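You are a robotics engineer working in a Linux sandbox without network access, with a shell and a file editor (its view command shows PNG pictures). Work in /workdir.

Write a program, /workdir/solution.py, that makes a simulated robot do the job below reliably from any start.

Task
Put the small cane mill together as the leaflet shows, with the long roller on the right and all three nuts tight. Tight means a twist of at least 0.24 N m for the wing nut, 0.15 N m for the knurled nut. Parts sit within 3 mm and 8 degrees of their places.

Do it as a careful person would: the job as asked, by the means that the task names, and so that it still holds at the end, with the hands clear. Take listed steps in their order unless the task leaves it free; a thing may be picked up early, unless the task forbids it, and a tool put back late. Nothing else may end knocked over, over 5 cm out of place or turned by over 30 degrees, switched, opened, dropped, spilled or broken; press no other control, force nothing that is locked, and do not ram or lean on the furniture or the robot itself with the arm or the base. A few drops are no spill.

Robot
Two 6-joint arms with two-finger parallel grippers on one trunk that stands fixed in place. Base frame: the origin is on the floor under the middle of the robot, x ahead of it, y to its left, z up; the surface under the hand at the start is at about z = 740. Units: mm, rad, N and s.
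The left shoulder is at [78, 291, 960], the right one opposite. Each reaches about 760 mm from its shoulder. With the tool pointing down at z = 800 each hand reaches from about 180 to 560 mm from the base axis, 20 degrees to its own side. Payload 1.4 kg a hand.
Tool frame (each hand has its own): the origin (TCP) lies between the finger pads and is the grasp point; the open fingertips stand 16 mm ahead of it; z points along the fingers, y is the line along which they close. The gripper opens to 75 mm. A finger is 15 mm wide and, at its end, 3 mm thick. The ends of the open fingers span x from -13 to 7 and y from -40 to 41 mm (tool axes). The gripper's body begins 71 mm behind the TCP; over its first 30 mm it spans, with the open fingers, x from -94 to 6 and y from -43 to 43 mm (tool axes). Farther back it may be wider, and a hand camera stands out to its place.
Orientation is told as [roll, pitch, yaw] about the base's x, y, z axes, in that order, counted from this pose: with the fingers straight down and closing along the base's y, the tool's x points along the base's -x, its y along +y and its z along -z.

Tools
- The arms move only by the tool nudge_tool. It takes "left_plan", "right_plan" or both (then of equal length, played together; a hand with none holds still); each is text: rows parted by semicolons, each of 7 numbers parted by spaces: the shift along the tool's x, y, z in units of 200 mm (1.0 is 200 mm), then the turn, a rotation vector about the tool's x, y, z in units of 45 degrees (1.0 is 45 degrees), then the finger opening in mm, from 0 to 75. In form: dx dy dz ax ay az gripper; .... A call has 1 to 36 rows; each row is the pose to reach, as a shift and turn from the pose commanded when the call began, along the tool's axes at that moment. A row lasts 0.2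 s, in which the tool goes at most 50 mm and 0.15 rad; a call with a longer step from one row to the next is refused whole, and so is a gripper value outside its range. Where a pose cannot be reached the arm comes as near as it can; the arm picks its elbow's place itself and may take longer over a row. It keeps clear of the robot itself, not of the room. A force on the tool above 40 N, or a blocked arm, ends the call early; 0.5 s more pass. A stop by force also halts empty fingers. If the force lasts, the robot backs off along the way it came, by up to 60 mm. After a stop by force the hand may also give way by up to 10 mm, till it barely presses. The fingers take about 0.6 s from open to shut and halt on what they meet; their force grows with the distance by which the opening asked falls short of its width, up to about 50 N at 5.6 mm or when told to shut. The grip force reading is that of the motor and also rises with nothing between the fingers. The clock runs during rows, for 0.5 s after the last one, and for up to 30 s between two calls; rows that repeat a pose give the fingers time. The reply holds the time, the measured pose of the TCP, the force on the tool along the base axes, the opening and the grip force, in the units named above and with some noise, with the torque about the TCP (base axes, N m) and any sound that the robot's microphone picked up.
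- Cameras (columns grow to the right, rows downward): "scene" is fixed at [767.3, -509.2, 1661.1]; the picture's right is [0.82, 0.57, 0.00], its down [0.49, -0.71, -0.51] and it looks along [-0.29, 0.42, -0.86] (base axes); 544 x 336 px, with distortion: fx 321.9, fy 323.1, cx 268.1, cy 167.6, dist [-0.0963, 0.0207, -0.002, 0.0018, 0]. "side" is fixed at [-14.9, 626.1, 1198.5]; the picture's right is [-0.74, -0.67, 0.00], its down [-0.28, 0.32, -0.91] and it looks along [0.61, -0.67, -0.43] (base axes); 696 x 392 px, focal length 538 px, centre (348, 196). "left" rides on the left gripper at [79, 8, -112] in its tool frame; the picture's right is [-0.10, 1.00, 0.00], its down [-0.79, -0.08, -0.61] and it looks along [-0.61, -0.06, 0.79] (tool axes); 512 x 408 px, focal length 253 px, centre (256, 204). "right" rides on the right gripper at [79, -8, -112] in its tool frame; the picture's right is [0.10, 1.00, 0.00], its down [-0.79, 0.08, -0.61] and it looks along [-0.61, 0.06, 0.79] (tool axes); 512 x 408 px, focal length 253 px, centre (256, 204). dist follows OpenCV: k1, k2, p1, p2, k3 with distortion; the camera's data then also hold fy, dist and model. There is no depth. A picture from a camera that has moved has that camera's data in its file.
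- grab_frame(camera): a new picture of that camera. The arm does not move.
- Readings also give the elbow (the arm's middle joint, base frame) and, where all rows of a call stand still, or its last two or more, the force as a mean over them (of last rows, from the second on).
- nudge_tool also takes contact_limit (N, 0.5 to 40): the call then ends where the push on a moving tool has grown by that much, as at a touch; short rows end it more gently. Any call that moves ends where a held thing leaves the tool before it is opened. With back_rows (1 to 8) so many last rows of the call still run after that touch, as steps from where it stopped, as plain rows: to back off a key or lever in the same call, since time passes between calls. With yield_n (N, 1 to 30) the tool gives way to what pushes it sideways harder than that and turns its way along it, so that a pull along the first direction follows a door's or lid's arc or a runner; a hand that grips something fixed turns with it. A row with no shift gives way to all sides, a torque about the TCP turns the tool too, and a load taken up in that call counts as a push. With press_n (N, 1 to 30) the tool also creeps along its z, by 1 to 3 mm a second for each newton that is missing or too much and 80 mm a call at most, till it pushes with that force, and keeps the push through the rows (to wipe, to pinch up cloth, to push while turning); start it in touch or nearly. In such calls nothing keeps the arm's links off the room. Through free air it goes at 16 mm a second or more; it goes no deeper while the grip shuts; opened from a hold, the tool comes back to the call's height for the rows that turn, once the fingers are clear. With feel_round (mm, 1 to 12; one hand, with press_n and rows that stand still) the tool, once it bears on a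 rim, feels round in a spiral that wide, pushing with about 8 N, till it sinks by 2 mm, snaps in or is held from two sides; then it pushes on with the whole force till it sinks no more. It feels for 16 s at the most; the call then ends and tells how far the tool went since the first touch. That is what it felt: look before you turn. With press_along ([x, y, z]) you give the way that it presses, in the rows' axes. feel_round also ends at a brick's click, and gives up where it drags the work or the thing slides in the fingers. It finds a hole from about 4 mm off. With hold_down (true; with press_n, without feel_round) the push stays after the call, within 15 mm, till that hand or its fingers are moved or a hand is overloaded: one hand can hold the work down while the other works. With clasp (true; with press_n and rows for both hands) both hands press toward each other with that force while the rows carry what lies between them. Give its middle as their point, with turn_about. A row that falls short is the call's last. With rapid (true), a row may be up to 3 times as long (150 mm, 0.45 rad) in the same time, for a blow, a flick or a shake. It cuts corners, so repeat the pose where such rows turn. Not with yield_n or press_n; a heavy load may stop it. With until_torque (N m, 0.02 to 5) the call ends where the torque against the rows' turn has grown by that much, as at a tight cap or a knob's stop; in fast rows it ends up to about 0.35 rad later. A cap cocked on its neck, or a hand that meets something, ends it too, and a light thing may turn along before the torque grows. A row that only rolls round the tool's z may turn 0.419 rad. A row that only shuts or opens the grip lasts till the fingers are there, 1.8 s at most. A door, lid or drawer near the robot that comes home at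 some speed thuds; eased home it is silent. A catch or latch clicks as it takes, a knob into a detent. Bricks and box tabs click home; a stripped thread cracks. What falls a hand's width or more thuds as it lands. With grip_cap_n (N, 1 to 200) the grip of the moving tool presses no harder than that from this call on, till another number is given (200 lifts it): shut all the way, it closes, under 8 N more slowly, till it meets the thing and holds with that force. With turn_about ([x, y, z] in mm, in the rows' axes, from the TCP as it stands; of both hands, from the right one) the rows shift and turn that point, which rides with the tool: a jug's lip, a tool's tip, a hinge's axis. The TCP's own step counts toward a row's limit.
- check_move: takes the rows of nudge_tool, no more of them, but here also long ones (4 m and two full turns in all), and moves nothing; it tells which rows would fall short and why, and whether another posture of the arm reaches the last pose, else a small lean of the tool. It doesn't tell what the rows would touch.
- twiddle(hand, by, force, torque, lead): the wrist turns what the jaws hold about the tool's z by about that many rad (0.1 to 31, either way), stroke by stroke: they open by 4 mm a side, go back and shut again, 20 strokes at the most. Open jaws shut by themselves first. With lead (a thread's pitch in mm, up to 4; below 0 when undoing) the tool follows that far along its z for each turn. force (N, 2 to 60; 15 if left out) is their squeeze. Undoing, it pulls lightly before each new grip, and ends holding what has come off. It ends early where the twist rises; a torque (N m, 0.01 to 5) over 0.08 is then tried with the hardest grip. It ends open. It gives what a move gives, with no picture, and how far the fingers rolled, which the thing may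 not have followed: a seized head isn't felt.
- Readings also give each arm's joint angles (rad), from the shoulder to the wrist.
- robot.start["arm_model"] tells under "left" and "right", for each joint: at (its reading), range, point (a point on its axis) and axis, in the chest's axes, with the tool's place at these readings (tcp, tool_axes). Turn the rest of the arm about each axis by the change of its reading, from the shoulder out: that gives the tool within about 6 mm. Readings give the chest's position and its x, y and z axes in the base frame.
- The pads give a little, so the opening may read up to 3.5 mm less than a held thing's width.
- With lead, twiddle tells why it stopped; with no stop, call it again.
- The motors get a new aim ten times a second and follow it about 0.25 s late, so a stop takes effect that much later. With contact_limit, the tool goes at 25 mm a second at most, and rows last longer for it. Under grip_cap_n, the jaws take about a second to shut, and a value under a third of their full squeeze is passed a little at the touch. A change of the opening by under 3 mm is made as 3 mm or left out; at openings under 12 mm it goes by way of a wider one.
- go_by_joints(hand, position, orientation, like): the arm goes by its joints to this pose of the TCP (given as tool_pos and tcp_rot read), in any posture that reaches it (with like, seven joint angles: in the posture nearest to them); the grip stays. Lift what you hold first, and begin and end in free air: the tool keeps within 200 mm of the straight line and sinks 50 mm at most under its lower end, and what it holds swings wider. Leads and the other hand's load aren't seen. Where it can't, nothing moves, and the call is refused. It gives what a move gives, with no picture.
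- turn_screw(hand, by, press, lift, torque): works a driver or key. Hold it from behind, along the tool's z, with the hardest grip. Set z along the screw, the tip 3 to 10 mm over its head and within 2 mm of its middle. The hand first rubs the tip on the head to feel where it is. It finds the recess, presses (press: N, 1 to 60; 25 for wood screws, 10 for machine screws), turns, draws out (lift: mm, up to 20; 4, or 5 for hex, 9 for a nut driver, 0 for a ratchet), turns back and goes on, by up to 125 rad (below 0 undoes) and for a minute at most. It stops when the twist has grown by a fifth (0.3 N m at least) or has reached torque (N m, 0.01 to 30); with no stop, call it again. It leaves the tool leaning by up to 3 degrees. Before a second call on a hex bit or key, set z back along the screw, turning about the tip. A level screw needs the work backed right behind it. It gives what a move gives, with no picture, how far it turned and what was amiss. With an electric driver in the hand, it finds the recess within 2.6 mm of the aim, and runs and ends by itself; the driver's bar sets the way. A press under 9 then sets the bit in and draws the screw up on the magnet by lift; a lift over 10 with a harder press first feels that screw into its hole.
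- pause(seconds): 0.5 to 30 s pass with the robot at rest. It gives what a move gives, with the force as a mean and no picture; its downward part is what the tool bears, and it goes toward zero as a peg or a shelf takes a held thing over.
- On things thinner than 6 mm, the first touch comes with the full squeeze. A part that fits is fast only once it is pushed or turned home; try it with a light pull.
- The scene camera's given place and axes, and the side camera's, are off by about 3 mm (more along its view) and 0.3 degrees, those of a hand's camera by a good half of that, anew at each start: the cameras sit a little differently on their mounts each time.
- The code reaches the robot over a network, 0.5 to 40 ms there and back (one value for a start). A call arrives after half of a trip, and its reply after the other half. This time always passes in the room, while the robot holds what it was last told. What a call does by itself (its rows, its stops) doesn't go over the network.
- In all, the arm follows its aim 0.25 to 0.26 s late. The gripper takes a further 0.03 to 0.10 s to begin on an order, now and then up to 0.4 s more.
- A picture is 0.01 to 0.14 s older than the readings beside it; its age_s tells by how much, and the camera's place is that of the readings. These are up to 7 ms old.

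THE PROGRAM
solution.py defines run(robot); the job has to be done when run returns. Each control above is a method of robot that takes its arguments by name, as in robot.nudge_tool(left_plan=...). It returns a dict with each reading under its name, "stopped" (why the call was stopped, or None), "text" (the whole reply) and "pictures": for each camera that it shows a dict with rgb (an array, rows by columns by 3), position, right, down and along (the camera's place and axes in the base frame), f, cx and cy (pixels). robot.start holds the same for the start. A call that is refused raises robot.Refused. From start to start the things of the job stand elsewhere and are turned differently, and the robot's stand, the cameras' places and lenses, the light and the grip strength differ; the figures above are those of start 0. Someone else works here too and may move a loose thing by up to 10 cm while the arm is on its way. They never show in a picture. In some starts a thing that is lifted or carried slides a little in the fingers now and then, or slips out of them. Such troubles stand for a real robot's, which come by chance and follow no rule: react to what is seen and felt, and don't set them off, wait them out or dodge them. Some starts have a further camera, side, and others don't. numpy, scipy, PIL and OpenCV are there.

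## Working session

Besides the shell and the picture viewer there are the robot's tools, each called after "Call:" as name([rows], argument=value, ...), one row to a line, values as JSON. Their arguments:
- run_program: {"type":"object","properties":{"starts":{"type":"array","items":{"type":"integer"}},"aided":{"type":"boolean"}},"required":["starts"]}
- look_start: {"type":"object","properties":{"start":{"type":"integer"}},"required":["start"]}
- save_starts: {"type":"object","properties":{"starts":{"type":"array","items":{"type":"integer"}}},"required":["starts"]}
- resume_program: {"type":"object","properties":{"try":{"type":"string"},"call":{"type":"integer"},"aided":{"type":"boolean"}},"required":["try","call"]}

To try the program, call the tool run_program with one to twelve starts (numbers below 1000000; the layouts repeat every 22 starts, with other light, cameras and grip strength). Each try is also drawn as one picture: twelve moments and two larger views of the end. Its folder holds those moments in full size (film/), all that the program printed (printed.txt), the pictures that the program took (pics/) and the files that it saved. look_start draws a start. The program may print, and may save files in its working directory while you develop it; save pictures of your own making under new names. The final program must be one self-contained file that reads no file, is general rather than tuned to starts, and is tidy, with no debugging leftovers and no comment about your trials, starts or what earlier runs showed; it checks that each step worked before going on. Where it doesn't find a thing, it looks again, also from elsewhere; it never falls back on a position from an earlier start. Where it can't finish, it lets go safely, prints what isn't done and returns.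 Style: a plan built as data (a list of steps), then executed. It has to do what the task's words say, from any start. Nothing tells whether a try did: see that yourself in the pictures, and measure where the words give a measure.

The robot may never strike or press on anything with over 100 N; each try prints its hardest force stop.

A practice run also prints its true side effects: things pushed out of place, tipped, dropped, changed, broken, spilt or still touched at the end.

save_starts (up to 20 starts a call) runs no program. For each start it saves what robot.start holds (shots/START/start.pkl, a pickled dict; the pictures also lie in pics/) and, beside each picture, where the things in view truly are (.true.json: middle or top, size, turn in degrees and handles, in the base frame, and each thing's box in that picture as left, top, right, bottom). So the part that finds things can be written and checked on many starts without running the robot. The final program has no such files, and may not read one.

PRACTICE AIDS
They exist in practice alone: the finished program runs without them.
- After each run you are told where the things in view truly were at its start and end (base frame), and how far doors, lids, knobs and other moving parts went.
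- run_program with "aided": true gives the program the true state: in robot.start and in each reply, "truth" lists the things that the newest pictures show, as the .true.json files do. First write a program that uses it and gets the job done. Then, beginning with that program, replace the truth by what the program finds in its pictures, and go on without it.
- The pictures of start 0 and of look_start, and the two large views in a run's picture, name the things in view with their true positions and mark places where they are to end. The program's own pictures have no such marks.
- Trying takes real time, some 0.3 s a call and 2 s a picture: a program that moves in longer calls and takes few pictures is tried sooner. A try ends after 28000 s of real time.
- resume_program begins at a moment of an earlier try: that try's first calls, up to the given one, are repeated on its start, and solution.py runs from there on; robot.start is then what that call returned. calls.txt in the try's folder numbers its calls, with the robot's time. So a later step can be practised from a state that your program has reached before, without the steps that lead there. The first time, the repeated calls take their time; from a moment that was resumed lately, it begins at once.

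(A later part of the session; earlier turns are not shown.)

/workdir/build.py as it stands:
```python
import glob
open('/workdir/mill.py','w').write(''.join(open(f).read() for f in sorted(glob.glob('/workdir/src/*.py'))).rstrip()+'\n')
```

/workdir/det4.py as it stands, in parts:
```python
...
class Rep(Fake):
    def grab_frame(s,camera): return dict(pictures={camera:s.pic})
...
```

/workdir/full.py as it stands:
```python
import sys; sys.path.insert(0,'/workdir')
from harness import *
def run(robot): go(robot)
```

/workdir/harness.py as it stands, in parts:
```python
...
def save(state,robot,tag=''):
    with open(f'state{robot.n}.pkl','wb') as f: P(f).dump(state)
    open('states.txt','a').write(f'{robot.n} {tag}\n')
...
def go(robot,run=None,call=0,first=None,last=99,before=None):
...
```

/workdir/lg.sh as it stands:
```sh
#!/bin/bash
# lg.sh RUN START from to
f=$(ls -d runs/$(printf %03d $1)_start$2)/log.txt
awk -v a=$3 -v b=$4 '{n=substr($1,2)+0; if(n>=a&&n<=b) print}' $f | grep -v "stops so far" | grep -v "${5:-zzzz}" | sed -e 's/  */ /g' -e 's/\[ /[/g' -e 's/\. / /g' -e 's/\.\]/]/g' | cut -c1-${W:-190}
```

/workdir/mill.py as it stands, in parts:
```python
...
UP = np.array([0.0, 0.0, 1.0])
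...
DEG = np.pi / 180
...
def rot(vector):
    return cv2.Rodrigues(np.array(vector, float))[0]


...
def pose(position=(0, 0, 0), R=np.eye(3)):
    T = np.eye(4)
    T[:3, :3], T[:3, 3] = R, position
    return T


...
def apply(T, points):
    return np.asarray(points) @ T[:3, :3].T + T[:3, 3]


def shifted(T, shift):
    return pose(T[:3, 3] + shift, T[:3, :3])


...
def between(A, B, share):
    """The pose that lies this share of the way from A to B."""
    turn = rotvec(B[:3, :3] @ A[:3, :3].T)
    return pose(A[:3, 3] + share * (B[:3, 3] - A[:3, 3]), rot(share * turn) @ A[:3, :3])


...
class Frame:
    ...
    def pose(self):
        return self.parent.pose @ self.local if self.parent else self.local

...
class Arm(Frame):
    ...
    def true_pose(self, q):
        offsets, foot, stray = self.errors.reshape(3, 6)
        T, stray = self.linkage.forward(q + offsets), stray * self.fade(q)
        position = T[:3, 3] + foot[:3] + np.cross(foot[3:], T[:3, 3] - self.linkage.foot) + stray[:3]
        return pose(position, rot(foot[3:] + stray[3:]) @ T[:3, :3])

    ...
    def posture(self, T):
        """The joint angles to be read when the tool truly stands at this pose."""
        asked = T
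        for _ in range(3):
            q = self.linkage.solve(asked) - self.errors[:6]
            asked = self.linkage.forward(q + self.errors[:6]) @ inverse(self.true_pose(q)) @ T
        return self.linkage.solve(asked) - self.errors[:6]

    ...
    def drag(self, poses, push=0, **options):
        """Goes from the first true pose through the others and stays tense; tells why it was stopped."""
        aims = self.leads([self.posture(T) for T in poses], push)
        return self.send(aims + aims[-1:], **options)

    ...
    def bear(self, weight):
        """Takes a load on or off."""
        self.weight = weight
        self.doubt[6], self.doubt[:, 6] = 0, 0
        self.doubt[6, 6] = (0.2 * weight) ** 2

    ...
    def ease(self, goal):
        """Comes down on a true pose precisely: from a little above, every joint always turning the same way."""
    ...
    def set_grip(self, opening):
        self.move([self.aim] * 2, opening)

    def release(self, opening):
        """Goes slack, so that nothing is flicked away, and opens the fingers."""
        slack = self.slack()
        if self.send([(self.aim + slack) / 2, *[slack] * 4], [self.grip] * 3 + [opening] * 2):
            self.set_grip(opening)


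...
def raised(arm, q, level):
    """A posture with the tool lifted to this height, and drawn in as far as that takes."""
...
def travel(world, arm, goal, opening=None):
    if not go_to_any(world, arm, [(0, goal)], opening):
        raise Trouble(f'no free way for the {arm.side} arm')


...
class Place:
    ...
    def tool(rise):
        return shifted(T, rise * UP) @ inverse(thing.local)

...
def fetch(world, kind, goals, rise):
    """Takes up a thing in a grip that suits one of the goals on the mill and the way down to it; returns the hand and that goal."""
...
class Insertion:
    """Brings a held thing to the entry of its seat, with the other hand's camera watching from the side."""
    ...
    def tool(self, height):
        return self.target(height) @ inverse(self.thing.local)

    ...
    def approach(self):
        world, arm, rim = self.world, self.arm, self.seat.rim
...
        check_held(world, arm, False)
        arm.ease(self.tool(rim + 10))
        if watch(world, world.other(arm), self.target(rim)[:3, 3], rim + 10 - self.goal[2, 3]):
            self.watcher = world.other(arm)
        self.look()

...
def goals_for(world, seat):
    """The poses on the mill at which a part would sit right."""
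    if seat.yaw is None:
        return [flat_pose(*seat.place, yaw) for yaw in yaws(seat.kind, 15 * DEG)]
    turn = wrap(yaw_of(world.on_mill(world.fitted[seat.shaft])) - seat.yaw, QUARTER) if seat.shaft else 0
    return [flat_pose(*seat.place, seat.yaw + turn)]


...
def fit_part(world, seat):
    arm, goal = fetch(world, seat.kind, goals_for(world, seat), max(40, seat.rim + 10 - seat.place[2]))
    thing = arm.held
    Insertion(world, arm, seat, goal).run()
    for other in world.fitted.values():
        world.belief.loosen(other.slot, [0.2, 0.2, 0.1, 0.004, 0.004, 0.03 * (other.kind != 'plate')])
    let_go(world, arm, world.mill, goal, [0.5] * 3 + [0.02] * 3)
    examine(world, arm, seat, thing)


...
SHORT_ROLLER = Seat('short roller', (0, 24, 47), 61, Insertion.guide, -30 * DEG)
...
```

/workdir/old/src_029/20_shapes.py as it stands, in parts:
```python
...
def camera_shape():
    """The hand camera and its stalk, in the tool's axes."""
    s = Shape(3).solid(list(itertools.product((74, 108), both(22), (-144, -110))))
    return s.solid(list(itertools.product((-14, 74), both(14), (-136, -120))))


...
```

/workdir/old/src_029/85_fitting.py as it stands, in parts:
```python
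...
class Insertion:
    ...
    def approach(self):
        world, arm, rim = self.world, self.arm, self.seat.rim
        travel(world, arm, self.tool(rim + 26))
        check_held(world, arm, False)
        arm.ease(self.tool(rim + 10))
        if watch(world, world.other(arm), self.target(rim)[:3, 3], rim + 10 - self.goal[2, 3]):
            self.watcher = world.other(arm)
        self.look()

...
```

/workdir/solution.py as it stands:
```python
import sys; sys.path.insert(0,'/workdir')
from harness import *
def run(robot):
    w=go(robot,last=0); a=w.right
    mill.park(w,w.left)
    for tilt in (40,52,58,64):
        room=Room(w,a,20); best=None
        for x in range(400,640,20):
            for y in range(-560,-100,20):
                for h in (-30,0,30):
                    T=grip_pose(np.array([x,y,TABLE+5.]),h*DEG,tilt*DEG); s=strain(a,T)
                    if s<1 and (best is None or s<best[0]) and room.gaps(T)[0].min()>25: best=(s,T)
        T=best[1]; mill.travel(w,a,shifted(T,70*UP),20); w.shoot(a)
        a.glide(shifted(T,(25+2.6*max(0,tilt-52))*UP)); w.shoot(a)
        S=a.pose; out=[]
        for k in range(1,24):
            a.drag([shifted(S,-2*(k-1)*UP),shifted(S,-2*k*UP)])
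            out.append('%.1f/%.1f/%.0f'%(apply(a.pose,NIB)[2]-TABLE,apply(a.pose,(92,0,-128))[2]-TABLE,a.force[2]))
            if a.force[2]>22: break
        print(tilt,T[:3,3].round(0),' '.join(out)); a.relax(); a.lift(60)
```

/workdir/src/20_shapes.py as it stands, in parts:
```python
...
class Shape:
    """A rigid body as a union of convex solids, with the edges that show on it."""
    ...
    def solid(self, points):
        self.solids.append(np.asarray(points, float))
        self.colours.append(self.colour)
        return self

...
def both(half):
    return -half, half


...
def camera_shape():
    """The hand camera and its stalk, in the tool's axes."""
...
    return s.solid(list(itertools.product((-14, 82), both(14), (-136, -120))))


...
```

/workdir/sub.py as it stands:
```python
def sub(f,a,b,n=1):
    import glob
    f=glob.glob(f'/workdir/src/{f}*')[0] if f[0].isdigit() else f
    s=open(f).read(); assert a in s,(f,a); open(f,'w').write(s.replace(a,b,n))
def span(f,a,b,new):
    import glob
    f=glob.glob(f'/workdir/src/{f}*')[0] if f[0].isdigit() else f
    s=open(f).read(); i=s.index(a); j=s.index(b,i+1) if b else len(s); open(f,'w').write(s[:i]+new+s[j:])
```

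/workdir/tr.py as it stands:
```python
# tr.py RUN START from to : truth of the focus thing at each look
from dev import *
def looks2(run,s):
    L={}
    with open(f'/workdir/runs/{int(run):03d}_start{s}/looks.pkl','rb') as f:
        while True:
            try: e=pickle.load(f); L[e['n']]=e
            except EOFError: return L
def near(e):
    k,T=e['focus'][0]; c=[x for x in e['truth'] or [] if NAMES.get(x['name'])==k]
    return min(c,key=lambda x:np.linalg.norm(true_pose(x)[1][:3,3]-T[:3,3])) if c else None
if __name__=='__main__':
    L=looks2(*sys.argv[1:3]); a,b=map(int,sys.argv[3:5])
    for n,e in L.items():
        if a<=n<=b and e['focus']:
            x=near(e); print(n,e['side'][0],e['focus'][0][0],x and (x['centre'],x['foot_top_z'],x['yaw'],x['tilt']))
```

Call:
run_program(starts=[0], aided=true)

```text
start 0: the program ran to its end; ended at 166 s after 145 calls; force stops 0; side effects: none; picture: runs/041_start0/film.png
truly, at the start (base frame, mm): brass bush middle [416.0, 31.0, 750.0], turned -126.0 degrees; short roller middle [654.0, 249.0, 799.0], turned -104.0 degrees; mill gear middle [620.0, -220.0, 749.0], turned -90.0 degrees; brass bush middle [558.0, 138.0, 750.0], turned -115.0 degrees; long roller middle [637.0, 179.0, 811.0], turned -104.0 degrees; mill gear middle [619.0, -304.0, 749.0], turned -97.0 degrees; bridge plate middle [439.0, 191.0, 757.0], turned -51.0 degrees; mill crank middle [553.0, -306.0, 770.0], turned -95.0 degrees; drain strainer middle [549.0, 247.0, 755.0], turned -99.0 degrees; wing nut middle [401.0, -101.0, 750.0], turned -23.0 degrees; wing nut middle [412.0, -284.0, 750.0], turned 30.0 degrees; knurled nut middle [344.0, -231.0, 747.0], turned -108.0 degrees; bridge rest middle [439.0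, 191.0, 746.0], turned -51.0 degrees; drilled block middle [646.0, 214.0, 751.0], turned -104.0 degrees
truly, at the end (base frame, mm): brass bush middle [416.0, 31.0, 750.0], turned -126.0 degrees; short roller middle [654.0, 249.0, 799.0], turned -104.0 degrees; mill gear middle [620.0, -220.0, 749.0], turned -90.0 degrees; brass bush middle [558.0, 138.0, 750.0], turned -115.0 degrees; long roller middle [637.0, 179.0, 811.0], turned -104.0 degrees; mill gear middle [619.0, -304.0, 749.0], turned -97.0 degrees; bridge plate middle [439.0, 191.0, 757.0], turned -51.0 degrees; mill crank middle [553.0, -306.0, 770.0], turned -95.0 degrees; drain strainer middle [549.0, 247.0, 755.0], turned -99.0 degrees; wing nut middle [401.0, -101.0, 750.0], turned -23.0 degrees; wing nut middle [412.0, -284.0, 750.0], turned 30.0 degrees; knurled nut middle [344.0, -231.0, 747.0], turned -108.0 degrees; bridge rest middle [439.0, 191.0, 746.0], turned -51.0 degrees
0 ok #22 27s; 
real 29 s, waited 20, cpu 10
40 [ 512. -555.  758.] 30.5/82.8/4 26.6/80.1/4 25.1/79.2/4 21.7/76.6/4 21.7/76.2/4 17.7/72.9/4 14.0/69.3/4 14.0/67.9/4 11.6/66.2/4 8.4/63.3/4 7.9/62.5/3 5.8/60.7/4 3.9/57.7/4 4.1/56.9/4 3.2/56.1/5 3.3/56.1/6 3.2/56.1/7 2.9/55.8/8 2.7/55.6/10 2.6/55.6/11 2.7/55.8/11 2.5/55.3/13 2.5/55.3/14
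52 [ 510. -554.  756.] 26.3/45.6/4 24.3/44.1/4 21.4/41.7/5 21.1/41.1/4 15.7/37.0/4 15.9/37.0/5 14.8/34.3/5 13.7/32.2/5 9.2/29.1/5 7.3/27.2/4 4.4/25.2/5 4.4/24.9/6 4.5/23.1/6 4.7/23.0/6 4.6/22.4/7 4.6/21.7/8 4.5/20.8/12 4.6/19.8/13 4.4/18.2/11 4.8/18.0/11 4.7/17.0/12 4.7/16.0/12 4.6/14.7/13
58 [ 509. -554.  755.] 44.2/44.9/5 42.0/42.7/4 39.8/40.8/4 36.9/38.7/6 34.4/36.8/5 31.0/34.0/5 28.6/31.9/6 28.4/30.1/5 26.1/28.5/5 23.1/26.3/5 23.1/25.6/4 20.6/22.7/5 20.0/21.7/6 16.2/19.1/5 14.8/17.7/4 13.0/15.9/5 10.1/13.0/5 9.4/11.6/7 9.4/11.6/7 9.3/11.5/10 9.1/11.3/11 9.0/11.1/13 8.6/10.8/14
64 [ 508. -553.  753.] 54.6/39.6/4 51.8/37.5/5 49.9/35.6/5 46.5/33.0/6 46.1/32.2/5 43.0/29.9/6 41.6/28.5/5 40.2/26.8/5 37.4/24.3/4 35.2/22.2/5 35.4/20.9/6 33.5/19.7/6 30.6/16.9/6 29.4/14.9/6 27.3/12.8/5 26.4/11.7/6 26.5/11.8/7 26.3/11.6/10 26.0/11.4/12 25.7/11.4/14 25.5/11.2/17 25.3/11.0/18 25.2/10.9/20
```

```bash
cd /workdir; python3 - <<'E'
from sub import *
sub('20',"""    s = Shape(3).solid(list(itertools.product((74, 108), both(22), (-144, -110))))
""","""    housing = list(itertools.product(both(12), both(22), both(12)))
    s = Shape(3).solid(apply(pose((92, 0, -128), rot([0, -38 * DEG, 0])), housing))
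""")
sub('20',"itertools.product((-14, 74), both(14), (-136, -120))","itertools.product((-14, 82), both(14), (-136, -120))")
sub('85',"""        travel(world, arm, self.tool(rim + 26))
""","""        low = self.tool(rim + 10)
        travel(world, arm, arm.true_pose(raised(arm, arm.posture(low), low[2, 3] + 16)))
""")
sub('85',"arm.ease(self.tool(rim + 10))","arm.ease(self.tool(rim + 10))")
sub('85',"seat.rim + 28 - seat.place[2]","max(40, seat.rim + 10 - seat.place[2])")
E
python3 build.py
time python3 plan1.py
```

```text
0 4s pl(9>None 1s):l9 -51,-88/55|l 30..-89/38|r 78..-41/32|cr(inf>r0 0s):r1 30,47/40|hold l 4 (-73, 65)|r 85..-34/38
1 3s pl:r7 56,90/55|l 30..-89/38|r 79..-40/32|cr(inf>r0 0s):r1 0,45/40|hold l 4 (-60, 70)|r 85..-34/38
2 5s pl(9>None 1s):r9 83,90/50|l 30..-89/38|r 78..-41/32|ge(inf>r1 0s):r1 -30,45/35|cr(inf>r0 0s):r1 0,45/40|hold l 4 (-60, 70)|r 85..-34/38
3 5s pl(9>None 2s):r9 100,89/45|l 30..-89/38|r 79..-40/32|cr(inf>r0 0s):r1 0,44/40|hold l 4 (-61, 70)|r 85..-34/38
4 4s lo:l4 -60,-45/60|pl:r7 65,90/55|l 30..-89/38|r 79..-40/32|cr(inf>r0 0s):r1 0,45/40|hold l 4 (-60, 70)|r 85..-34/38
5 5s pl:r8 73,90/55|l 31..-88/38|r 79..-40/32|ge(inf>r4 2s):r1 -15,45/35|cr(inf>r0 0s):r1 0,45/45|hold l 4 (-60, 70)|r 85..-34/38
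6 5s lo:l4 -4,-45/60|pl(12>None 1s):r12 85,90/50|r 87..-32/38|r 68..-51/32|cr(inf>r0 0s):r1 0,45/35|hold l 9 (-75, 70)|r 75..-44/32
7 4s pl(12>None 1s):r12 74,90/45|l 25..-84/38|r 78..-41/32|ge:r4 30,45/40|cr:r4 -92,45/40|hold l 4 (-60, 70)|r 84..-35/38
8 3s lo:l4 -56,-46/55|pl:r6 68,89/55|l 31..-88/38|r 79..-40/32|cr(inf>r0 0s):r1 0,44/40|hold l 4 (-61, 70)|r 85..-34/38
9 4s lo:l5 -68,-44/60|pl(10>None 1s):l10 -73,-89/55|l 31..-88/38|r 79..-40/32|cr(inf>r0 0s):r3 -60,46/40|hold l 4 (-59, 70)|r 85..-34/38
10 3s pl:r6 95,90/50|l 29..-90/38|r 78..-41/32|cr(inf>r0 0s):r1 0,45/40|hold l 5 (-60, 70)|r 85..-34/38
11 4s lo:l4 -64,-45/60|pl(16>None 1s):r16 100,90/50|l 32..-87/38|r 80..-39/32|ge(inf>r2 0s):r1 -30,45/40|cr(inf>r0 0s):r1 0,45/45|hold l 4 (-60, 70)|r 81..-28/38
12 5s pl(10>None 1s):r10 71,91/50|l 30..-89/38|r 78..-41/32|ge:r4 61,46/45|cr(inf>r1 0s):r1 90,46/40|hold l 4 (-59, 70)|r 84..-35/38
13 3s pl:r7 88,90/50|l 30..-89/38|r 79..-40/32|hold l 4 (-60, 70)|r 85..-34/38
14 4s pl(18>l0 0s):r5 30,87/45|l 30..-89/38|r 78..-41/32|cr(inf>r0 0s):r1 0,42/40|hold l 5 (-63, 70)|r 85..-34/38
15 5s pl(14>None 1s):l14 -68,-89/55|l 25..-84/38|r 78..-41/32|cr(inf>r0 0s):r1 0,46/40|hold l 4 (-59, 70)|r 84..-35/38
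16 4s pl(9>None 1s):r9 82,91/55|l 31..-88/38|r 79..-40/32|cr(inf>r0 0s):r2 -60,46/40|hold l 4 (-59, 70)|r 86..-33/38
17 5s pl(10>None 1s):l10 -52,-91/55|l 30..-89/38|r 79..-40/32|ge(inf>r2 0s):r1 -30,44/35|cr(inf>r0 0s):r1 0,44/40|hold l 5 (-61, 70)|r 85..-34/38
18 4s pl:r7 108,90/50|l 30..-89/38|r 78..-41/32|cr(inf>r0 0s):r1 0,45/40|hold l 5 (-60, 70)|r 84..-35/38
19 6s bu:l4 -90,-35/50|lo:l4 1,-65/45|pl(inf>l0 0s):r2 90,70/40|l 34..-85/32|r 86..-33/32|ge(inf>r2 0s):r1 60,25/30|cr(inf>r0 0s):r1 0,25/40|hold l 10 (-80, 70)|r 90..-29/38
20 4s lo:l4 20,-44/50|pl:l8 -75,-89/55|l 30..-89/32|r 80..-39/32|ge(9>r3 0s):r1 0,46/35|cr(inf>r0 0s):r1 0,46/40|hold l 4 (-74, 65)|r 86..-33/38
21 5s pl(12>None 1s):l12 -60,-89/55|l 30..-89/38|r 78..-41/32|cr(inf>r0 0s):r1 0,46/40|hold l 4 (-59, 70)|r 85..-34/38
real	1m36.023s
user	1m35.427s
sys	0m0.163s
```

```bash
cd /workdir; cp full.py solution.py
```

```text
(no output)
```

Call:
run_program(starts=[8,9,11,19], aided=true)

```text
start 8: the program ran to its end; ended at 620 s after 416 calls; force stops 0; side effects: none; picture: runs/042_start8/film.png
truly, at the start (base frame, mm): brass bush middle [424.0, -7.0, 750.0], turned -123.0 degrees; short roller middle [627.0, 150.0, 799.0], turned -56.0 degrees; mill gear middle [679.0, -143.0, 749.0], turned -56.0 degrees; brass bush middle [522.0, 146.0, 750.0], turned -82.0 degrees; long roller middle [667.0, 90.0, 811.0], turned -56.0 degrees; mill gear middle [640.0, -309.0, 749.0], turned -112.0 degrees; bridge plate middle [432.0, 165.0, 757.0], turned -112.0 degrees; mill crank middle [572.0, -299.0, 770.0], turned -95.0 degrees; drain strainer middle [529.0, 251.0, 755.0], turned -121.0 degrees; wing nut middle [395.0, -119.0, 750.0], turned -8.0 degrees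; wing nut middle [512.0, -343.0, 750.0], turned 0.0 degrees; knurled nut middle [412.0, -352.0, 747.0], turned -106.0 degrees; bridge rest middle [432.0, 165.0, 746.0], turned -112.0 degrees; drilled block middle [647.0, 120.0, 751.0], turned -56.0 degrees
truly, at the end (base frame, mm): brass bush middle [535.0, -26.0, 791.0], turned -92.0 degrees; short roller middle [439.0, 63.0, 762.0], turned 93.0 degrees; mill gear middle [679.0, -143.0, 749.0], turned -56.0 degrees; brass bush middle [535.0, -74.0, 791.0], turned -112.0 degrees; long roller middle [667.0, 90.0, 811.0], turned -56.0 degrees; mill gear middle [640.0, -309.0, 749.0], turned -112.0 degrees; bridge plate middle [432.0, 166.0, 757.0], turned -112.0 degrees; mill crank middle [572.0, -299.0, 770.0], turned -95.0 degrees; drain strainer middle [475.0, -50.0, 795.0], turned -146.0 degrees; wing nut middle [395.0, -119.0, 750.0], turned -8.0 degrees; wing nut middle [512.0, -343.0, 750.0], turned 0.0 degrees; knurled nut middle [412.0, -352.0, 747.0], turned -106.0 degrees; bridge rest middle [432.0, 166.0, 746.0], turned -112.0 degrees
0 ok #22 27s; 1 ok #57 83s; 2 ok #95 138s; 3 ok #95 138s; 4 ok #149 221s; 5 ok #149 221s;   the short roller does not show in its seat
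  the short roller is nowhere to be seen
  the short roller is nowhere to be seen
  the short roller is not where it was
  the short roller is not where it was
6 FAILED #416 620s

real 719 s, waited 609, cpu 105

start 9: the program ran to its end; ended at 2104 s after 1073 calls; force stops 0; side effects: none; picture: runs/042_start9/film.png
truly, at the start (base frame, mm): brass bush middle [501.0, 167.0, 750.0], turned -113.0 degrees; short roller middle [626.0, 132.0, 799.0], turned -68.0 degrees; mill gear middle [641.0, -236.0, 749.0], turned -83.0 degrees; brass bush middle [549.0, 197.0, 750.0], turned -105.0 degrees; long roller middle [653.0, 65.0, 811.0], turned -68.0 degrees; mill gear middle [654.0, -356.0, 749.0], turned -84.0 degrees; bridge plate middle [370.0, 147.0, 757.0], turned -73.0 degrees; mill crank middle [558.0, -250.0, 770.0], turned -108.0 degrees; drain strainer middle [449.0, 283.0, 755.0], turned -96.0 degrees; wing nut middle [433.0, -151.0, 750.0], turned -46.0 degrees; wing nut middle [475.0, -275.0, 750.0], turned 9.0 degrees; knurled nut middle [410.0, -250.0, 747.0], turned -89.0 degrees; bridge rest middle [370.0, 147.0, 746.0], turned -73.0 degrees; drilled block middle [639.0, 99.0, 751.0], turned -68.0 degrees
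truly, at the end (base frame, mm): brass bush middle [535.0, -26.0, 791.0], turned -52.0 degrees; short roller middle [535.0, -26.0, 838.0], turned -100.0 degrees; mill gear middle [535.0, -26.0, 879.0], turned -2.0 degrees; brass bush middle [535.0, -74.0, 791.0], turned -94.0 degrees; long roller middle [535.0, -74.0, 850.0], turned -79.0 degrees; mill gear middle [534.0, -75.0, 879.0], turned -79.0 degrees; bridge plate middle [534.0, -50.0, 863.0], turned -90.0 degrees; mill crank middle [584.0, -60.0, 919.0], turned 16.0 degrees; drain strainer middle [476.0, -51.0, 795.0], turned -131.0 degrees; wing nut middle [535.0, 35.0, 879.0], turned -48.0 degrees; wing nut middle [535.0, -135.0, 879.0], turned 68.0 degrees; knurled nut middle [535.0, -74.0, 910.0], turned -147.0 degrees; bridge rest middle [370.0, 147.0, 746.0], turned -73.0 degrees
0 ok #22 27s; 1 ok #67 102s;   the bush is not where it was
2 ok #121 188s; 3 ok #121 188s; 4 ok #169 262s; 5 ok #169 262s; 6 ok #202 317s; 7 ok #202 317s; 8 ok #244 385s; 9 ok #244 385s; 10 ok #292 466s; 11 ok #341 541s; 12 ok #486 935s; 13 ok #529 1000s; 14 ok #641 1325s; 15 ok #684 1393s; 16 ok #728 1463s; 17 ok #792 1574s; 18 ok #830 1631s; 19 ok #844 1657s;   the knurled nut is stuck above its seat
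20 ok #1047 2059s; 21 ok #1053 2074s; 22 ok #1071 2099s; 23 ok #1073 2104s; 
real 2787 s, waited 2634, cpu 149

start 11: the program ran to its end; ended at 2064 s after 1006 calls; force stops 0; side effects: none; picture: runs/042_start11/film.png
truly, at the start (base frame, mm): brass bush middle [521.0, 132.0, 750.0], turned -102.0 degrees; short roller middle [621.0, 151.0, 799.0], turned -64.0 degrees; mill gear middle [643.0, -142.0, 749.0], turned -77.0 degrees; brass bush middle [513.0, 203.0, 750.0], turned -87.0 degrees; long roller middle [652.0, 86.0, 811.0], turned -64.0 degrees; mill gear middle [617.0, -282.0, 749.0], turned -88.0 degrees; bridge plate middle [439.0, 195.0, 757.0], turned -80.0 degrees; mill crank middle [525.0, -280.0, 770.0], turned -92.0 degrees; drain strainer middle [518.0, 283.0, 755.0], turned -83.0 degrees; wing nut middle [377.0, -159.0, 750.0], turned -40.0 degrees; wing nut middle [452.0, -311.0, 750.0], turned 1.0 degrees; knurled nut middle [377.0, -297.0, 747.0], turned -89.0 degrees; bridge rest middle [439.0, 195.0, 746.0], turned -80.0 degrees
truly, at the end (base frame, mm): brass bush middle [534.0, -26.0, 791.0], turned -121.0 degrees; short roller middle [535.0, -25.0, 838.0], turned -103.0 degrees; mill gear middle [534.0, -75.0, 879.0], turned -166.0 degrees; brass bush middle [534.0, -74.0, 791.0], turned -114.0 degrees; long roller middle [534.0, -74.0, 851.0], turned -76.0 degrees; mill gear middle [535.0, -25.0, 879.0], turned -5.0 degrees; bridge plate middle [534.0, -50.0, 863.0], turned -90.0 degrees; mill crank middle [584.0, -60.0, 919.0], turned 16.0 degrees; drain strainer middle [476.0, -50.0, 795.0], turned -124.0 degrees; wing nut middle [535.0, 35.0, 879.0], turned -44.0 degrees; wing nut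 middle [535.0, -135.0, 879.0], turned -14.0 degrees; knurled nut middle [534.0, -74.0, 910.0], turned -98.0 degrees; bridge rest middle [439.0, 195.0, 746.0], turned -80.0 degrees
0 ok #22 27s; 1 ok #59 87s; 2 ok #100 155s; 3 ok #100 155s; 4 ok #149 229s; 5 ok #149 229s; 6 ok #189 298s; 7 ok #212 341s; 8 ok #249 406s; 9 ok #249 406s; 10 ok #298 486s; 11 ok #338 551s; 12 ok #467 908s; 13 ok #509 980s; 14 ok #623 1314s; 15 ok #669 1385s; 16 ok #738 1500s; 17 ok #797 1597s; 18 ok #837 1658s; 19 ok #849 1680s; 20 ok #982 2020s; 21 ok #988 2037s; 22 ok #1004 2058s; 23 ok #1006 2064s; 
real 2787 s, waited 2631, cpu 151

start 19: the program ran to its end; ended at 1998 s after 987 calls; force stops 0; side effects: none; picture: runs/042_start19/film.png
truly, at the start (base frame, mm): brass bush middle [544.0, 102.0, 750.0], turned -105.0 degrees; short roller middle [643.0, 137.0, 799.0], turned -89.0 degrees; mill gear middle [685.0, -111.0, 749.0], turned -108.0 degrees; brass bush middle [529.0, 191.0, 750.0], turned -62.0 degrees; long roller middle [645.0, 65.0, 811.0], turned -89.0 degrees; mill gear middle [623.0, -281.0, 749.0], turned -93.0 degrees; bridge plate middle [416.0, 158.0, 757.0], turned -65.0 degrees; mill crank middle [550.0, -311.0, 770.0], turned -104.0 degrees; drain strainer middle [524.0, 261.0, 755.0], turned -56.0 degrees; wing nut middle [417.0, -134.0, 750.0], turned -1.0 degrees; wing nut middle [441.0, -183.0, 750.0], turned 20.0 degrees; knurled nut middle [390.0, -303.0, 747.0], turned -97.0 degrees; bridge rest middle [416.0, 158.0, 746.0], turned -65.0 degrees; drilled block middle [644.0, 101.0, 751.0], turned -89.0 degrees
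truly, at the end (base frame, mm): brass bush middle [535.0, -74.0, 791.0], turned -87.0 degrees; short roller middle [535.0, -25.0, 838.0], turned -100.0 degrees; mill gear middle [534.0, -74.0, 879.0], turned -169.0 degrees; brass bush middle [535.0, -26.0, 791.0], turned -19.0 degrees; long roller middle [535.0, -74.0, 851.0], turned -169.0 degrees; mill gear middle [535.0, -25.0, 879.0], turned -2.0 degrees; bridge plate middle [534.0, -50.0, 863.0], turned -90.0 degrees; mill crank middle [584.0, -60.0, 919.0], turned 16.0 degrees; drain strainer middle [476.0, -51.0, 795.0], turned -101.0 degrees; wing nut middle [535.0, 35.0, 879.0], turned -46.0 degrees; wing nut middle [535.0, -135.0, 879.0], turned -8.0 degrees; knurled nut middle [535.0, -74.0, 910.0], turned -176.0 degrees; bridge rest middle [416.0, 158.0, 746.0], turned -65.0 degrees
0 ok #22 26s; 1 ok #64 92s; 2 ok #111 168s; 3 ok #111 168s; 4 ok #149 227s; 5 ok #149 227s; 6 ok #190 294s; 7 ok #190 294s; 8 ok #232 367s; 9 ok #232 367s; 10 ok #272 427s; 11 ok #315 496s; 12 ok #429 827s; 13 ok #473 892s; 14 ok #586 1227s; 15 ok #636 1301s; 16 ok #703 1408s; 17 ok #769 1521s; 18 ok #807 1578s; 19 ok #817 1596s; 20 ok #956 1945s; 21 ok #962 1959s; 22 ok #985 1993s; 23 ok #987 1998s; 
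real 2640 s, waited 2486, cpu 150
```

```bash
cd /workdir; ./lg.sh 42 8 149 205
```

```text
#149 221s look r bush OK 0.54/66 mill 0.45 [-0.2 -23.5 40.5] lean 0.6 yaw -30 | err [0.2 -0.8 -0.1] tilt 0 yaw -112.0
#149 221s ===== 5 see that the right bush is home
#149 221s ===== 6 stand the short roller on the left
#150 221s key every row is in reach 
#151 227s travel r [300 -380 1020] miss [6 -0 -3] cpu 0.6 sim 6
#152 227s key every row is in reach 
#153 233s travel l [620 158 909] miss [-5 2 -12] cpu 1.2 sim 6
#154 233s look l short roller uns OK 0.60/260 mill 0.60 [92.2 201.6 8.1] lean 1.0 yaw 124 | err [-0.2 0.6 0.4] tilt 0 yaw -56.0
#154 233s TAKE short roller left cost 1.1 at [627 151 748] head -55 tilt 45 goal [535 -27 787]
#155 233s key every row is in reach 
#156 236s travel l [620 160 879] miss [-3 1 -3] cpu 0.9 sim 3
#157 236s look l short roller OK 0.61/260 mill 0.58 [92.9 200.7 8.1] lean 1.7 yaw 123 | err [0.5 -0.3 0.4] tilt 0 yaw -56.0
#158 238s glide l moved [3 -0.1 -11 ] F [-2.1 -0.4 -0.2] open 30.1
#159 241s ease l miss [0.4 -0.7 0.7] [-0.2 -0.1 -0.4] trail [-1 -2 8 -9 -3 -4] w 0.0 q3 1.17
#160 241s look l short roller OK 0.58/236 mill 0.59 [93 200.4 7.9] lean 1.9 yaw 123 | err [0.6 -0.5 0.3] tilt 0 yaw -56.0
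#161 242s set_grip l 0.0 moved [-0.5 -1.7 0.2] F [4.2 0 -0.7] open 8.0
#162 242s look l short roller OK 0.58/211 mill 0.56 [93.1 200.4 8 ] lean 2.0 yaw 123 | err [0.6 -0.5 0.4] tilt 0 yaw -56.0
#163 246s glide l moved [-1.2 1.3 28.6] F [1.6 0.1 -6.1] open 8.0
#164 248s glide l moved [0.6 -0.4 7.7] F [2.3 -1.1 -5 ] open 8.0
#164 248s lift l 35.0 moved [-0.6 1 36.2] F [2.3 -1.1 -5 ] open 8.0
#165 248s look l short roller uns OK 0.68/247 mill 0.59 [92.7 200.9 45.3] lean 2.1 yaw 123 | err [0.4 -0.1 0.7] tilt 1 yaw -56.0
#166 248s key every row is in reach 
#167 254s travel l [527 -23 929] miss [-2 -1 -5] cpu 0.8 sim 7
#168 254s look l short roller uns OK 0.60/250 mill 0.67 [-2.8 20.8 83.2] lean 0.1 yaw 149 | err [-0.5 -0.5 1.5] tilt 3 yaw -30.0
#169 258s ease l miss [2 0.8 2.9] [-0.3 -0.7 0.4] trail [-1 -1 2 -7 -5 -4] w 4.9 q3 1.30
#170 258s key every row is in reach 
#172 263s look l short roller OK 0.60/246 mill 0.63 [3.4 23.3 74.3] lean 0.8 yaw 150 | err [0.6 -1.1 1.6] tilt 2 yaw -29.0
#173 263s look r short roller OK 0.33/186 mill 0.48 [3 23.6 74.2] lean 0.5 yaw 151 | err [0.2 -0.8 1.5] tilt 2 yaw -29.0
#174 267s ease l miss [0.3 -0.5 -1.6] [-0.1 0.1 0 ] trail [-1 -2 2 -6 -5 -5] w 4.8 q3 1.33
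#174 267s miss 1.01
#175 270s ease l miss [0 0.3 -1.6] [-0 -0 0.1] trail [-1 -3 -1 -5 -5 -5] w 4.7 q3 1.33
#175 270s miss 0.43
#176 270s look l short roller OK 0.61/250 mill 0.63 [0.2 23.4 62.7] lean 0.0 yaw 150 | err [0.4 -1.1 1 ] tilt 3 yaw -30.0
#177 270s look r short roller OK 0.40/187 mill 0.49 [0 23.5 62.6] lean 0.3 yaw 150 | err [0.2 -1 0.9] tilt 3 yaw -30.0
#177 270s miss 0.38
#178 272s dip l 7.6 moved [-0.2 0.1 -2.6] F [-7.2 5.1 -2.8] open 8.0
#179 274s drag l moved [-0.4 -0.5 -9.3] turn -0 F [1.4 -1.1 0.2] M [0.12 0.13 0.04] open 8.0
#181 278s glide l moved [-0.5 -0.3 29.4] F [-2.9 1.9 -2.2] open 25.9
#181 278s lift l 33.1 moved [-0.5 -0.3 29.4] F [-2.9 1.9 -2.2] open 25.9
#182 278s look l short roller NO 0.08/248 mill 0.64 [0 24 47] lean 0.0 yaw 150 | err [96.2 -90.5 56.3] tilt 90 yaw 93.0
#183 281s glide l moved [0.6 -0.1 12.4] F [-0.3 0.6 -1.1] open 25.9
#183 281s lift l 15.0 moved [0.6 -0.1 12.4] F [-0.3 0.6 -1.1] open 25.9
#184 281s look l short roller NO 0.19/230 mill 0.64 [0 24 47] lean 0.0 yaw 150 | err [96.2 -90.6 56.3] tilt 90 yaw 93.0
#185 283s glide l moved [-0 -0.5 10.8] F [0 0.1 -1.2] open 25.9
#185 283s lift l 15.0 moved [-0 -0.5 10.8] F [0 0.1 -1.2] open 25.9
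#185 283s TROUBLE the short roller does not show in its seat @ examine < fit_part
#187 284s key every row is in reach 
#188 290s travel r [300 -380 1020] miss [6 -1 -1] cpu 0.6 sim 6
#190 291s key every row is in reach 
#191 298s travel l [300 380 1020] miss [2 1 -0] cpu 0.5 sim 6
#192 298s key every row is in reach 
#194 302s shoot right fing 0.88 fing 0.96 mill 0.52 plat 0.59 rest 0.32 cran 0.56 gear 0.29 gear 0.39 long 0.54 bloc 0.75 bush 0.63 bush 0.55 stra 0.75
#194 302s still lost ['short roller']
#195 302s key every row is in reach 
#197 305s shoot right fing 0.82 fing 0.93 mill 0.52 plat 0.56 rest 0.27 cran 0.53 gear 0.28 long 0.46 bloc 0.72 bush 0.66 bush 0.60 stra 0.73 wing 0.64
#198 305s key every row is in reach 
#200 308s shoot right fing 0.87 fing 0.86 mill 0.55 plat 0.52 rest 0.31 cran 0.62 gear 0.29 gear 0.35 bloc 0.63 bush 0.66 bush 0.58 stra 0.72
#201 308s key every row is in reach 
#202 313s travel r [300 -380 1020] miss [7 -2 0] cpu 0.5 sim 5
#203 313s key every row is in reach 
#205 318s shoot left fing 0.84 fing 0.95 mill 0.65 cran 0.70 gear 0.35 gear 0.31 long 0.62 bloc 0.89 bush 0.70 bush 0.75 stra 0.75 wing 0.59 wing 0.73
#205 318s still lost ['short roller']
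```

```bash
cd /workdir; sed -n '177,183p' runs/042_start8/calls.txt | cut -c1-700; ls runs/042_start8 runs/042_start8/film; grep -n "sound\|heard" runs/042_start8/log.txt | head
```

```text
177 270.4 s grab_frame
178 272.3 s nudge_tool
179 273.8 s nudge_tool
180 275.6 s nudge_tool
181 278.5 s nudge_tool
182 278.5 s grab_frame
183 280.6 s nudge_tool
runs/042_start8:
calls.txt
film
film.png
log.txt
looks.pkl
pics
printed.txt
solution.py
state149.pkl
state22.pkl
state57.pkl
state95.pkl
states.txt

runs/042_start8/film:
00_0s.png
01_27s.png
02_65s.png
03_91s.png
04_117s.png
05_154s.png
06_205s.png
07_254s.png
08_319s.png
09_399s.png
10_522s.png
11_620s.png
```

```bash
cd /workdir; cat ov.py; cat bushes.py; cat slides.py
```

```text
# python3 ov.py RUN n1 n2 ... [-s scale] [-b halfbox] : overlays round the focus thing
from dev import *
import glob,json,argparse
ap=argparse.ArgumentParser(); ap.add_argument('run'); ap.add_argument('start'); ap.add_argument('ns',nargs='*',type=int); ap.add_argument('-s',type=float,default=3); ap.add_argument('-b',type=int,default=60); ap.add_argument('-c',type=int,default=3); ap.add_argument('-r',action='store_true'); A=ap.parse_args()
d=f'runs/{int(A.run):03d}_start{A.start}'; L={}
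with open(d+'/looks.pkl','rb') as f:
    while True:
        try: e=pickle.load(f); L[e['n']]=e
        except EOFError: break
if not A.ns: print(' '.join('%d%s'%(n,e['side'][0]) for n,e in L.items())); sys.exit()
class C: pass
ims=[];labs=[]
for n in A.ns:
    n=min(L,key=lambda m:abs(m-n)); e=L[n]; c=C(); c.pose=e['cam']
    p=Picture(dict(rgb=cv2.imdecode(e['png'],1)[:,:,::-1],**e['lens']),c); s=A.s
    im=cv2.resize((255*(p.rgb[:,:,::-1]/255.)**.6).astype(np.uint8),None,fx=s,fy=s,interpolation=cv2.INTER_CUBIC)
    for i,(k,T) in enumerate([] if A.r else e['things']+e['hands'][:2]+e['hands'][3:6]):
        if k in('palm','camera'): continue
        f=Fitter(p,SHAPES[k],[(SHAPES[a],b) for a,b in e['things']+e['hands'] if b is not T]); f.MOST=700 if k=='mill' else 260
        for x in (p.project(apply(T,f.visible(T)[0]))[0]+.5)*s-.5: cv2.circle(im,(int(x[0]*16),int(x[1]*16)),int(min(14,6*s)),(255,0,255),-1,cv2.LINE_AA,4)
    if e['focus'] and A.b:
        k,T=e['focus'][0]; u=p.project(apply(T,SHAPES[k].centre))[0]; u=np.clip(u,A.b,p.size-A.b); im=im[int((u[1]-A.b)*s):int((u[1]+A.b)*s),int((u[0]-A.b)*s):int((u[0]+A.b)*s)]
    ims.append(np.ascontiguousarray(im[::-1,::-1])); labs.append('%d%s %s'%(n,e['side'][0],[x and round(float(x),2) for x in e['shares']]))
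mont(ims,'v/a.png',min(A.c,len(ims)),labels=labs)
from tr import *
run=sys.argv[1]
for s in sys.argv[2:]:
    L=looks2(run,s); last={}; out=[]
    for n,e in L.items():
        for x in e['truth'] or []:
            if ('bush' in x['name'] or 'roller' in x['name']) and abs(x['centre'][0]-535)<20 and 778<x['foot_top_z'][0]<792:
                key=(x['name'][0],round((x['centre'][1]+26)/48)); v=(x['centre'][2],x['tilt'],x['yaw'] if 'bush' in x['name'] else 0)
                o=last.get(key)
                if not o or abs(o[0]-v[0])>1 or abs(o[1]-v[1])>1 or abs(o[2]-v[2])>4: out.append('#%d %s%d z%d t%d y%d'%(n,*key,*v)); last[key]=v
    print('start',s,'; '.join(out)[:900])
from tr import *
run=sys.argv[1]
for s in sys.argv[2:]:
    L=looks2(run,s); last=None; out=[]
    for n,e in L.items():
        if not e['focus']: continue
        k,T=e['focus'][0]
        palms=[P for a,P in e['hands'] if a=='palm']; H=palms[e['side']=='right']
        fs=[P for a,P in e['hands'] if 'finger' in a][2*(e['side']=='right'):][:2]; op=np.linalg.norm(fs[0][:3,3]-fs[1][:3,3])
        loc=inverse(H)@T; g=GRIPS.get(k,[None])[0]
        if not g or op>g.width+4 and not(k=='crank' and op<24) or SHAPES[k].depth(apply(inverse(loc),NIB)[None])[0]>3: 
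            if last and last[0]==e['side']: last=None
            continue
        if last and last[:2]==(e['side'],k):
            D=loc@inverse(last[2]); d=apply(D,NIB)-NIB; r=rotvec(D)/DEG
            if np.linalg.norm(d)>1.3 or abs(r[1])>2.5: out.append('#%d %s d%s r%s'%(n,k,d.round(1),r.round(0)))
        last=(e['side'],k,loc)
    print('start',s,len(out)); print('\n'.join('   '+o for o in out[:14]))
```

```bash
cd /workdir; cat > solution.py <<'E'
import pickle,cv2
def run(robot):
    print(robot.start['text'][:900])
    for cam in ('left','right'):
        r=robot.grab_frame(camera=cam)
        print([(t['name'],t['centre'],t['tilt'],t['yaw']) for t in r['truth'] if 'roller' in t['name'] or 'bush' in t['name']])
E
```

```text
(no output)
```

Call:
resume_program(try="042_start8", call=180, aided=true)

```text
start 8: the program ran to its end; ended at 276 s after 2 calls; force stops 0; side effects: none; picture: runs/043_start8/film.png
truly, at the start (base frame, mm): brass bush middle [424.0, -7.0, 750.0], turned -123.0 degrees; short roller middle [627.0, 150.0, 799.0], turned -56.0 degrees; mill gear middle [679.0, -143.0, 749.0], turned -56.0 degrees; brass bush middle [522.0, 146.0, 750.0], turned -82.0 degrees; long roller middle [667.0, 90.0, 811.0], turned -56.0 degrees; mill gear middle [640.0, -309.0, 749.0], turned -112.0 degrees; bridge plate middle [432.0, 165.0, 757.0], turned -112.0 degrees; mill crank middle [572.0, -299.0, 770.0], turned -95.0 degrees; drain strainer middle [529.0, 251.0, 755.0], turned -121.0 degrees; wing nut middle [395.0, -119.0, 750.0], turned -8.0 degrees; wing nut middle [512.0, -343.0, 750.0], turned 0.0 degrees; knurled nut middle [412.0, -352.0, 747.0], turned -106.0 degrees; bridge rest middle [432.0, 165.0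, 746.0], turned -112.0 degrees; drilled block middle [647.0, 120.0, 751.0], turned -56.0 degrees
truly, at the end (base frame, mm): brass bush middle [535.0, -26.0, 791.0], turned -92.0 degrees; short roller middle [439.0, 63.0, 762.0], turned 93.0 degrees; mill gear middle [679.0, -143.0, 749.0], turned -56.0 degrees; brass bush middle [535.0, -74.0, 791.0], turned -112.0 degrees; long roller middle [667.0, 90.0, 811.0], turned -56.0 degrees; mill gear middle [640.0, -309.0, 749.0], turned -112.0 degrees; bridge plate middle [432.0, 166.0, 757.0], turned -112.0 degrees; mill crank middle [572.0, -299.0, 770.0], turned -95.0 degrees; drain strainer middle [475.0, -50.0, 795.0], turned -146.0 degrees; wing nut middle [395.0, -119.0, 750.0], turned -8.0 degrees; wing nut middle [512.0, -343.0, 750.0], turned 0.0 degrees; knurled nut middle [412.0, -352.0, 747.0], turned -106.0 degrees; drilled block middle [647.0, 120.0, 751.0], turned -56.0 degrees; bridge rest middle [432.0, 166.0, 746.0], turned -112.0 degrees; cane mill leaflet middle [855.0, -144.0, 873.0], turned -91.0 degrees
clock: 275.6
left_tool_pos: [527.7, -29.5, 901.9]
left_tcp_rot: [0.035, -0.801, -0.536]
left_force: [-1.2, 0.7, -1.5]
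left_mean force: [-0.69, 0.62, -1.01]
left_moment: [-0.03, -0.05, 0.0]
left_opening: 25.9
left_finger_force: 0.0
left_joint angles: [0.641, 0.686, 0.0, 1.377, 0.283, 1.681, 0.072]
left_elbow: [210.0, 188.0, 1164.0]
right_tool_pos: [454.0, -114.5, 854.3]
right_tcp_rot: [0.058, -0.974, 0.717]
right_force: [-0.5, 0.1, -0.9]
right_mean force: [0.14, 0.18, -0.6]
right_moment: [-0.1, 0.03, -0.05]
right_opening: 74.7
right_finger_force: 0.0
right_joint angles: [0.319, 0.305, 0.0, 2.316, -0.401, 1.19, -0.237]
right_elbow: [154.8, -268.8, 1211.9]
left joints allow a turn about the tool's z of: [2.094, -1.92]
chest position: [-0.0, -0.1, 960.1]
chest axes: [[1.0, 0.0, 0.0], [0.0, 1.0, 0.0], [0.0, 0.0, 1.0]]
stops so far: 1
[('brass bush', [535.0, -26.0, 791.0], 1, -92.0), ('short roller', [439.0, 62.0, 762.0], 90, 92.0), ('brass bush', [535.0, -74.0, 791.0], 0, -112.0), ('long roller', [667.0, 90.0, 811.0], 0, -56.0)]
[('brass bush', [535.0, -26.0, 791.0], 1, -92.0), ('short roller', [439.0, 63.0, 762.0], 90, 93.0), ('brass bush', [535.0, -74.0, 791.0], 0, -112.0), ('long roller', [667.0, 90.0, 811.0], 0, -56.0)]
```

Call:
resume_program(try="042_start8", call=179, aided=true)

```text
start 8: the program ran to its end; ended at 274 s after 2 calls; force stops 0; side effects: moenda idle is still touched; picture: runs/044_start8/film.png
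truly, at the start (base frame, mm): brass bush middle [424.0, -7.0, 750.0], turned -123.0 degrees; short roller middle [627.0, 150.0, 799.0], turned -56.0 degrees; mill gear middle [679.0, -143.0, 749.0], turned -56.0 degrees; brass bush middle [522.0, 146.0, 750.0], turned -82.0 degrees; long roller middle [667.0, 90.0, 811.0], turned -56.0 degrees; mill gear middle [640.0, -309.0, 749.0], turned -112.0 degrees; bridge plate middle [432.0, 165.0, 757.0], turned -112.0 degrees; mill crank middle [572.0, -299.0, 770.0], turned -95.0 degrees; drain strainer middle [529.0, 251.0, 755.0], turned -121.0 degrees; wing nut middle [395.0, -119.0, 750.0], turned -8.0 degrees; wing nut middle [512.0, -343.0, 750.0], turned 0.0 degrees; knurled nut middle [412.0, -352.0, 747.0], turned -106.0 degrees; bridge rest middle [432.0, 165.0, 746.0], turned -112.0 degrees; drilled block middle [647.0, 120.0, 751.0], turned -56.0 degrees
truly, at the end (base frame, mm): brass bush middle [535.0, -26.0, 791.0], turned -96.0 degrees; short roller middle [536.0, -27.0, 841.0], turned -30.0 degrees; mill gear middle [679.0, -143.0, 749.0], turned -56.0 degrees; brass bush middle [535.0, -74.0, 791.0], turned -112.0 degrees; long roller middle [667.0, 90.0, 811.0], turned -56.0 degrees; mill gear middle [640.0, -309.0, 749.0], turned -112.0 degrees; bridge plate middle [432.0, 165.0, 757.0], turned -112.0 degrees; mill crank middle [572.0, -299.0, 770.0], turned -95.0 degrees; drain strainer middle [475.0, -50.0, 795.0], turned -146.0 degrees; wing nut middle [395.0, -119.0, 750.0], turned -8.0 degrees; wing nut middle [512.0, -343.0, 750.0], turned 0.0 degrees; knurled nut middle [412.0, -352.0, 747.0], turned -106.0 degrees; drilled block middle [647.0, 120.0, 751.0], turned -56.0 degrees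; bridge rest middle [432.0, 165.0, 746.0], turned -112.0 degrees; cane mill leaflet middle [855.0, -144.0, 873.0], turned -91.0 degrees
clock: 273.8
left_tool_pos: [527.9, -28.8, 900.7]
left_tcp_rot: [0.039, -0.798, -0.538]
left_force: [1.1, -1.1, -0.9]
left_moment: [0.14, 0.1, 0.04]
left_opening: 8.0
left_finger_force: 53.2
left_joint angles: [0.639, 0.689, 0.0, 1.377, 0.283, 1.682, 0.072]
left_elbow: [211.1, 188.0, 1164.0]
right_tool_pos: [453.9, -114.5, 854.2]
right_tcp_rot: [0.058, -0.972, 0.717]
right_force: [0.6, -0.2, -0.9]
right_moment: [-0.1, 0.02, -0.03]
right_opening: 74.7
right_finger_force: 0.1
right_joint angles: [0.319, 0.305, 0.0, 2.316, -0.401, 1.19, -0.237]
right_elbow: [155.1, -269.0, 1211.9]
left joints allow a turn about the tool's z of: [2.094, -1.92]
chest position: [0.1, -0.1, 960.1]
chest axes: [[1.0, 0.0, -0.0001], [0.0, 1.0, 0.0], [0.0001, 0.0, 1.0]]
stops so far: 1
[('brass bush', [535.0, -26.0, 791.0], 0, -96.0), ('short roller', [536.0, -27.0, 841.0], 2, -30.0), ('brass bush', [535.0, -74.0, 791.0], 0, -112.0), ('long roller', [667.0, 90.0, 811.0], 0, -56.0)]
[('brass bush', [535.0, -26.0, 791.0], 0, -96.0), ('short roller', [536.0, -27.0, 841.0], 2, -30.0), ('brass bush', [535.0, -74.0, 791.0], 0, -112.0), ('long roller', [667.0, 90.0, 811.0], 0, -56.0)]
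```

```bash
cd /workdir; cat > solution.py <<'E'
import sys; sys.path.insert(0,'/workdir')
from harness import *
import harness
def T(robot,side='right'):
    r=robot.grab_frame(camera=side)
    x=[t for t in r['truth'] if t['name']=='short roller']; b=[t for t in r['truth'] if t['name']=='brass bush' and abs(t['centre'][1]+26)<5]
    return (x and '%s t%d'%([int(v) for v in x[0]['centre']],x[0]['tilt']))or'-', (b and 'b%d/%d'%(b[0]['tilt'],b[0]['yaw']))or'-', bool(x and x[0]['tilt']<8)
def run(robot):
    w=go(robot,42,149,last=-1); robot=w.robot; seat=SHORT_ROLLER
    arm,goal=mill.fetch(w,seat.kind,goals_for(w,seat),40); ins=Insertion(w,arm,seat,goal); ins.run()
    print('held',T(robot)); save((w,0),robot,'held')
    low=ins.tool(47); rg=np.random.default_rng(1)
    for k in range(45):
        arm.bear(0); arm.release(26); t=T(robot); print(k,*t[:2],end=' | ')
        if not t[2]: break
        arm.ease(low); arm.set_grip(0); arm.bear(5)
        up=shifted(low,np.r_[rg.normal(0,.7,2),9]); arm.drag([low,between(low,up,.5),up]); dn=shifted(up,-5*UP); arm.drag([up,between(up,dn,.5),dn])
        t=T(robot); print('held',*t[:2])
        if not t[2]: break
E
```

```text
(no output)
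```

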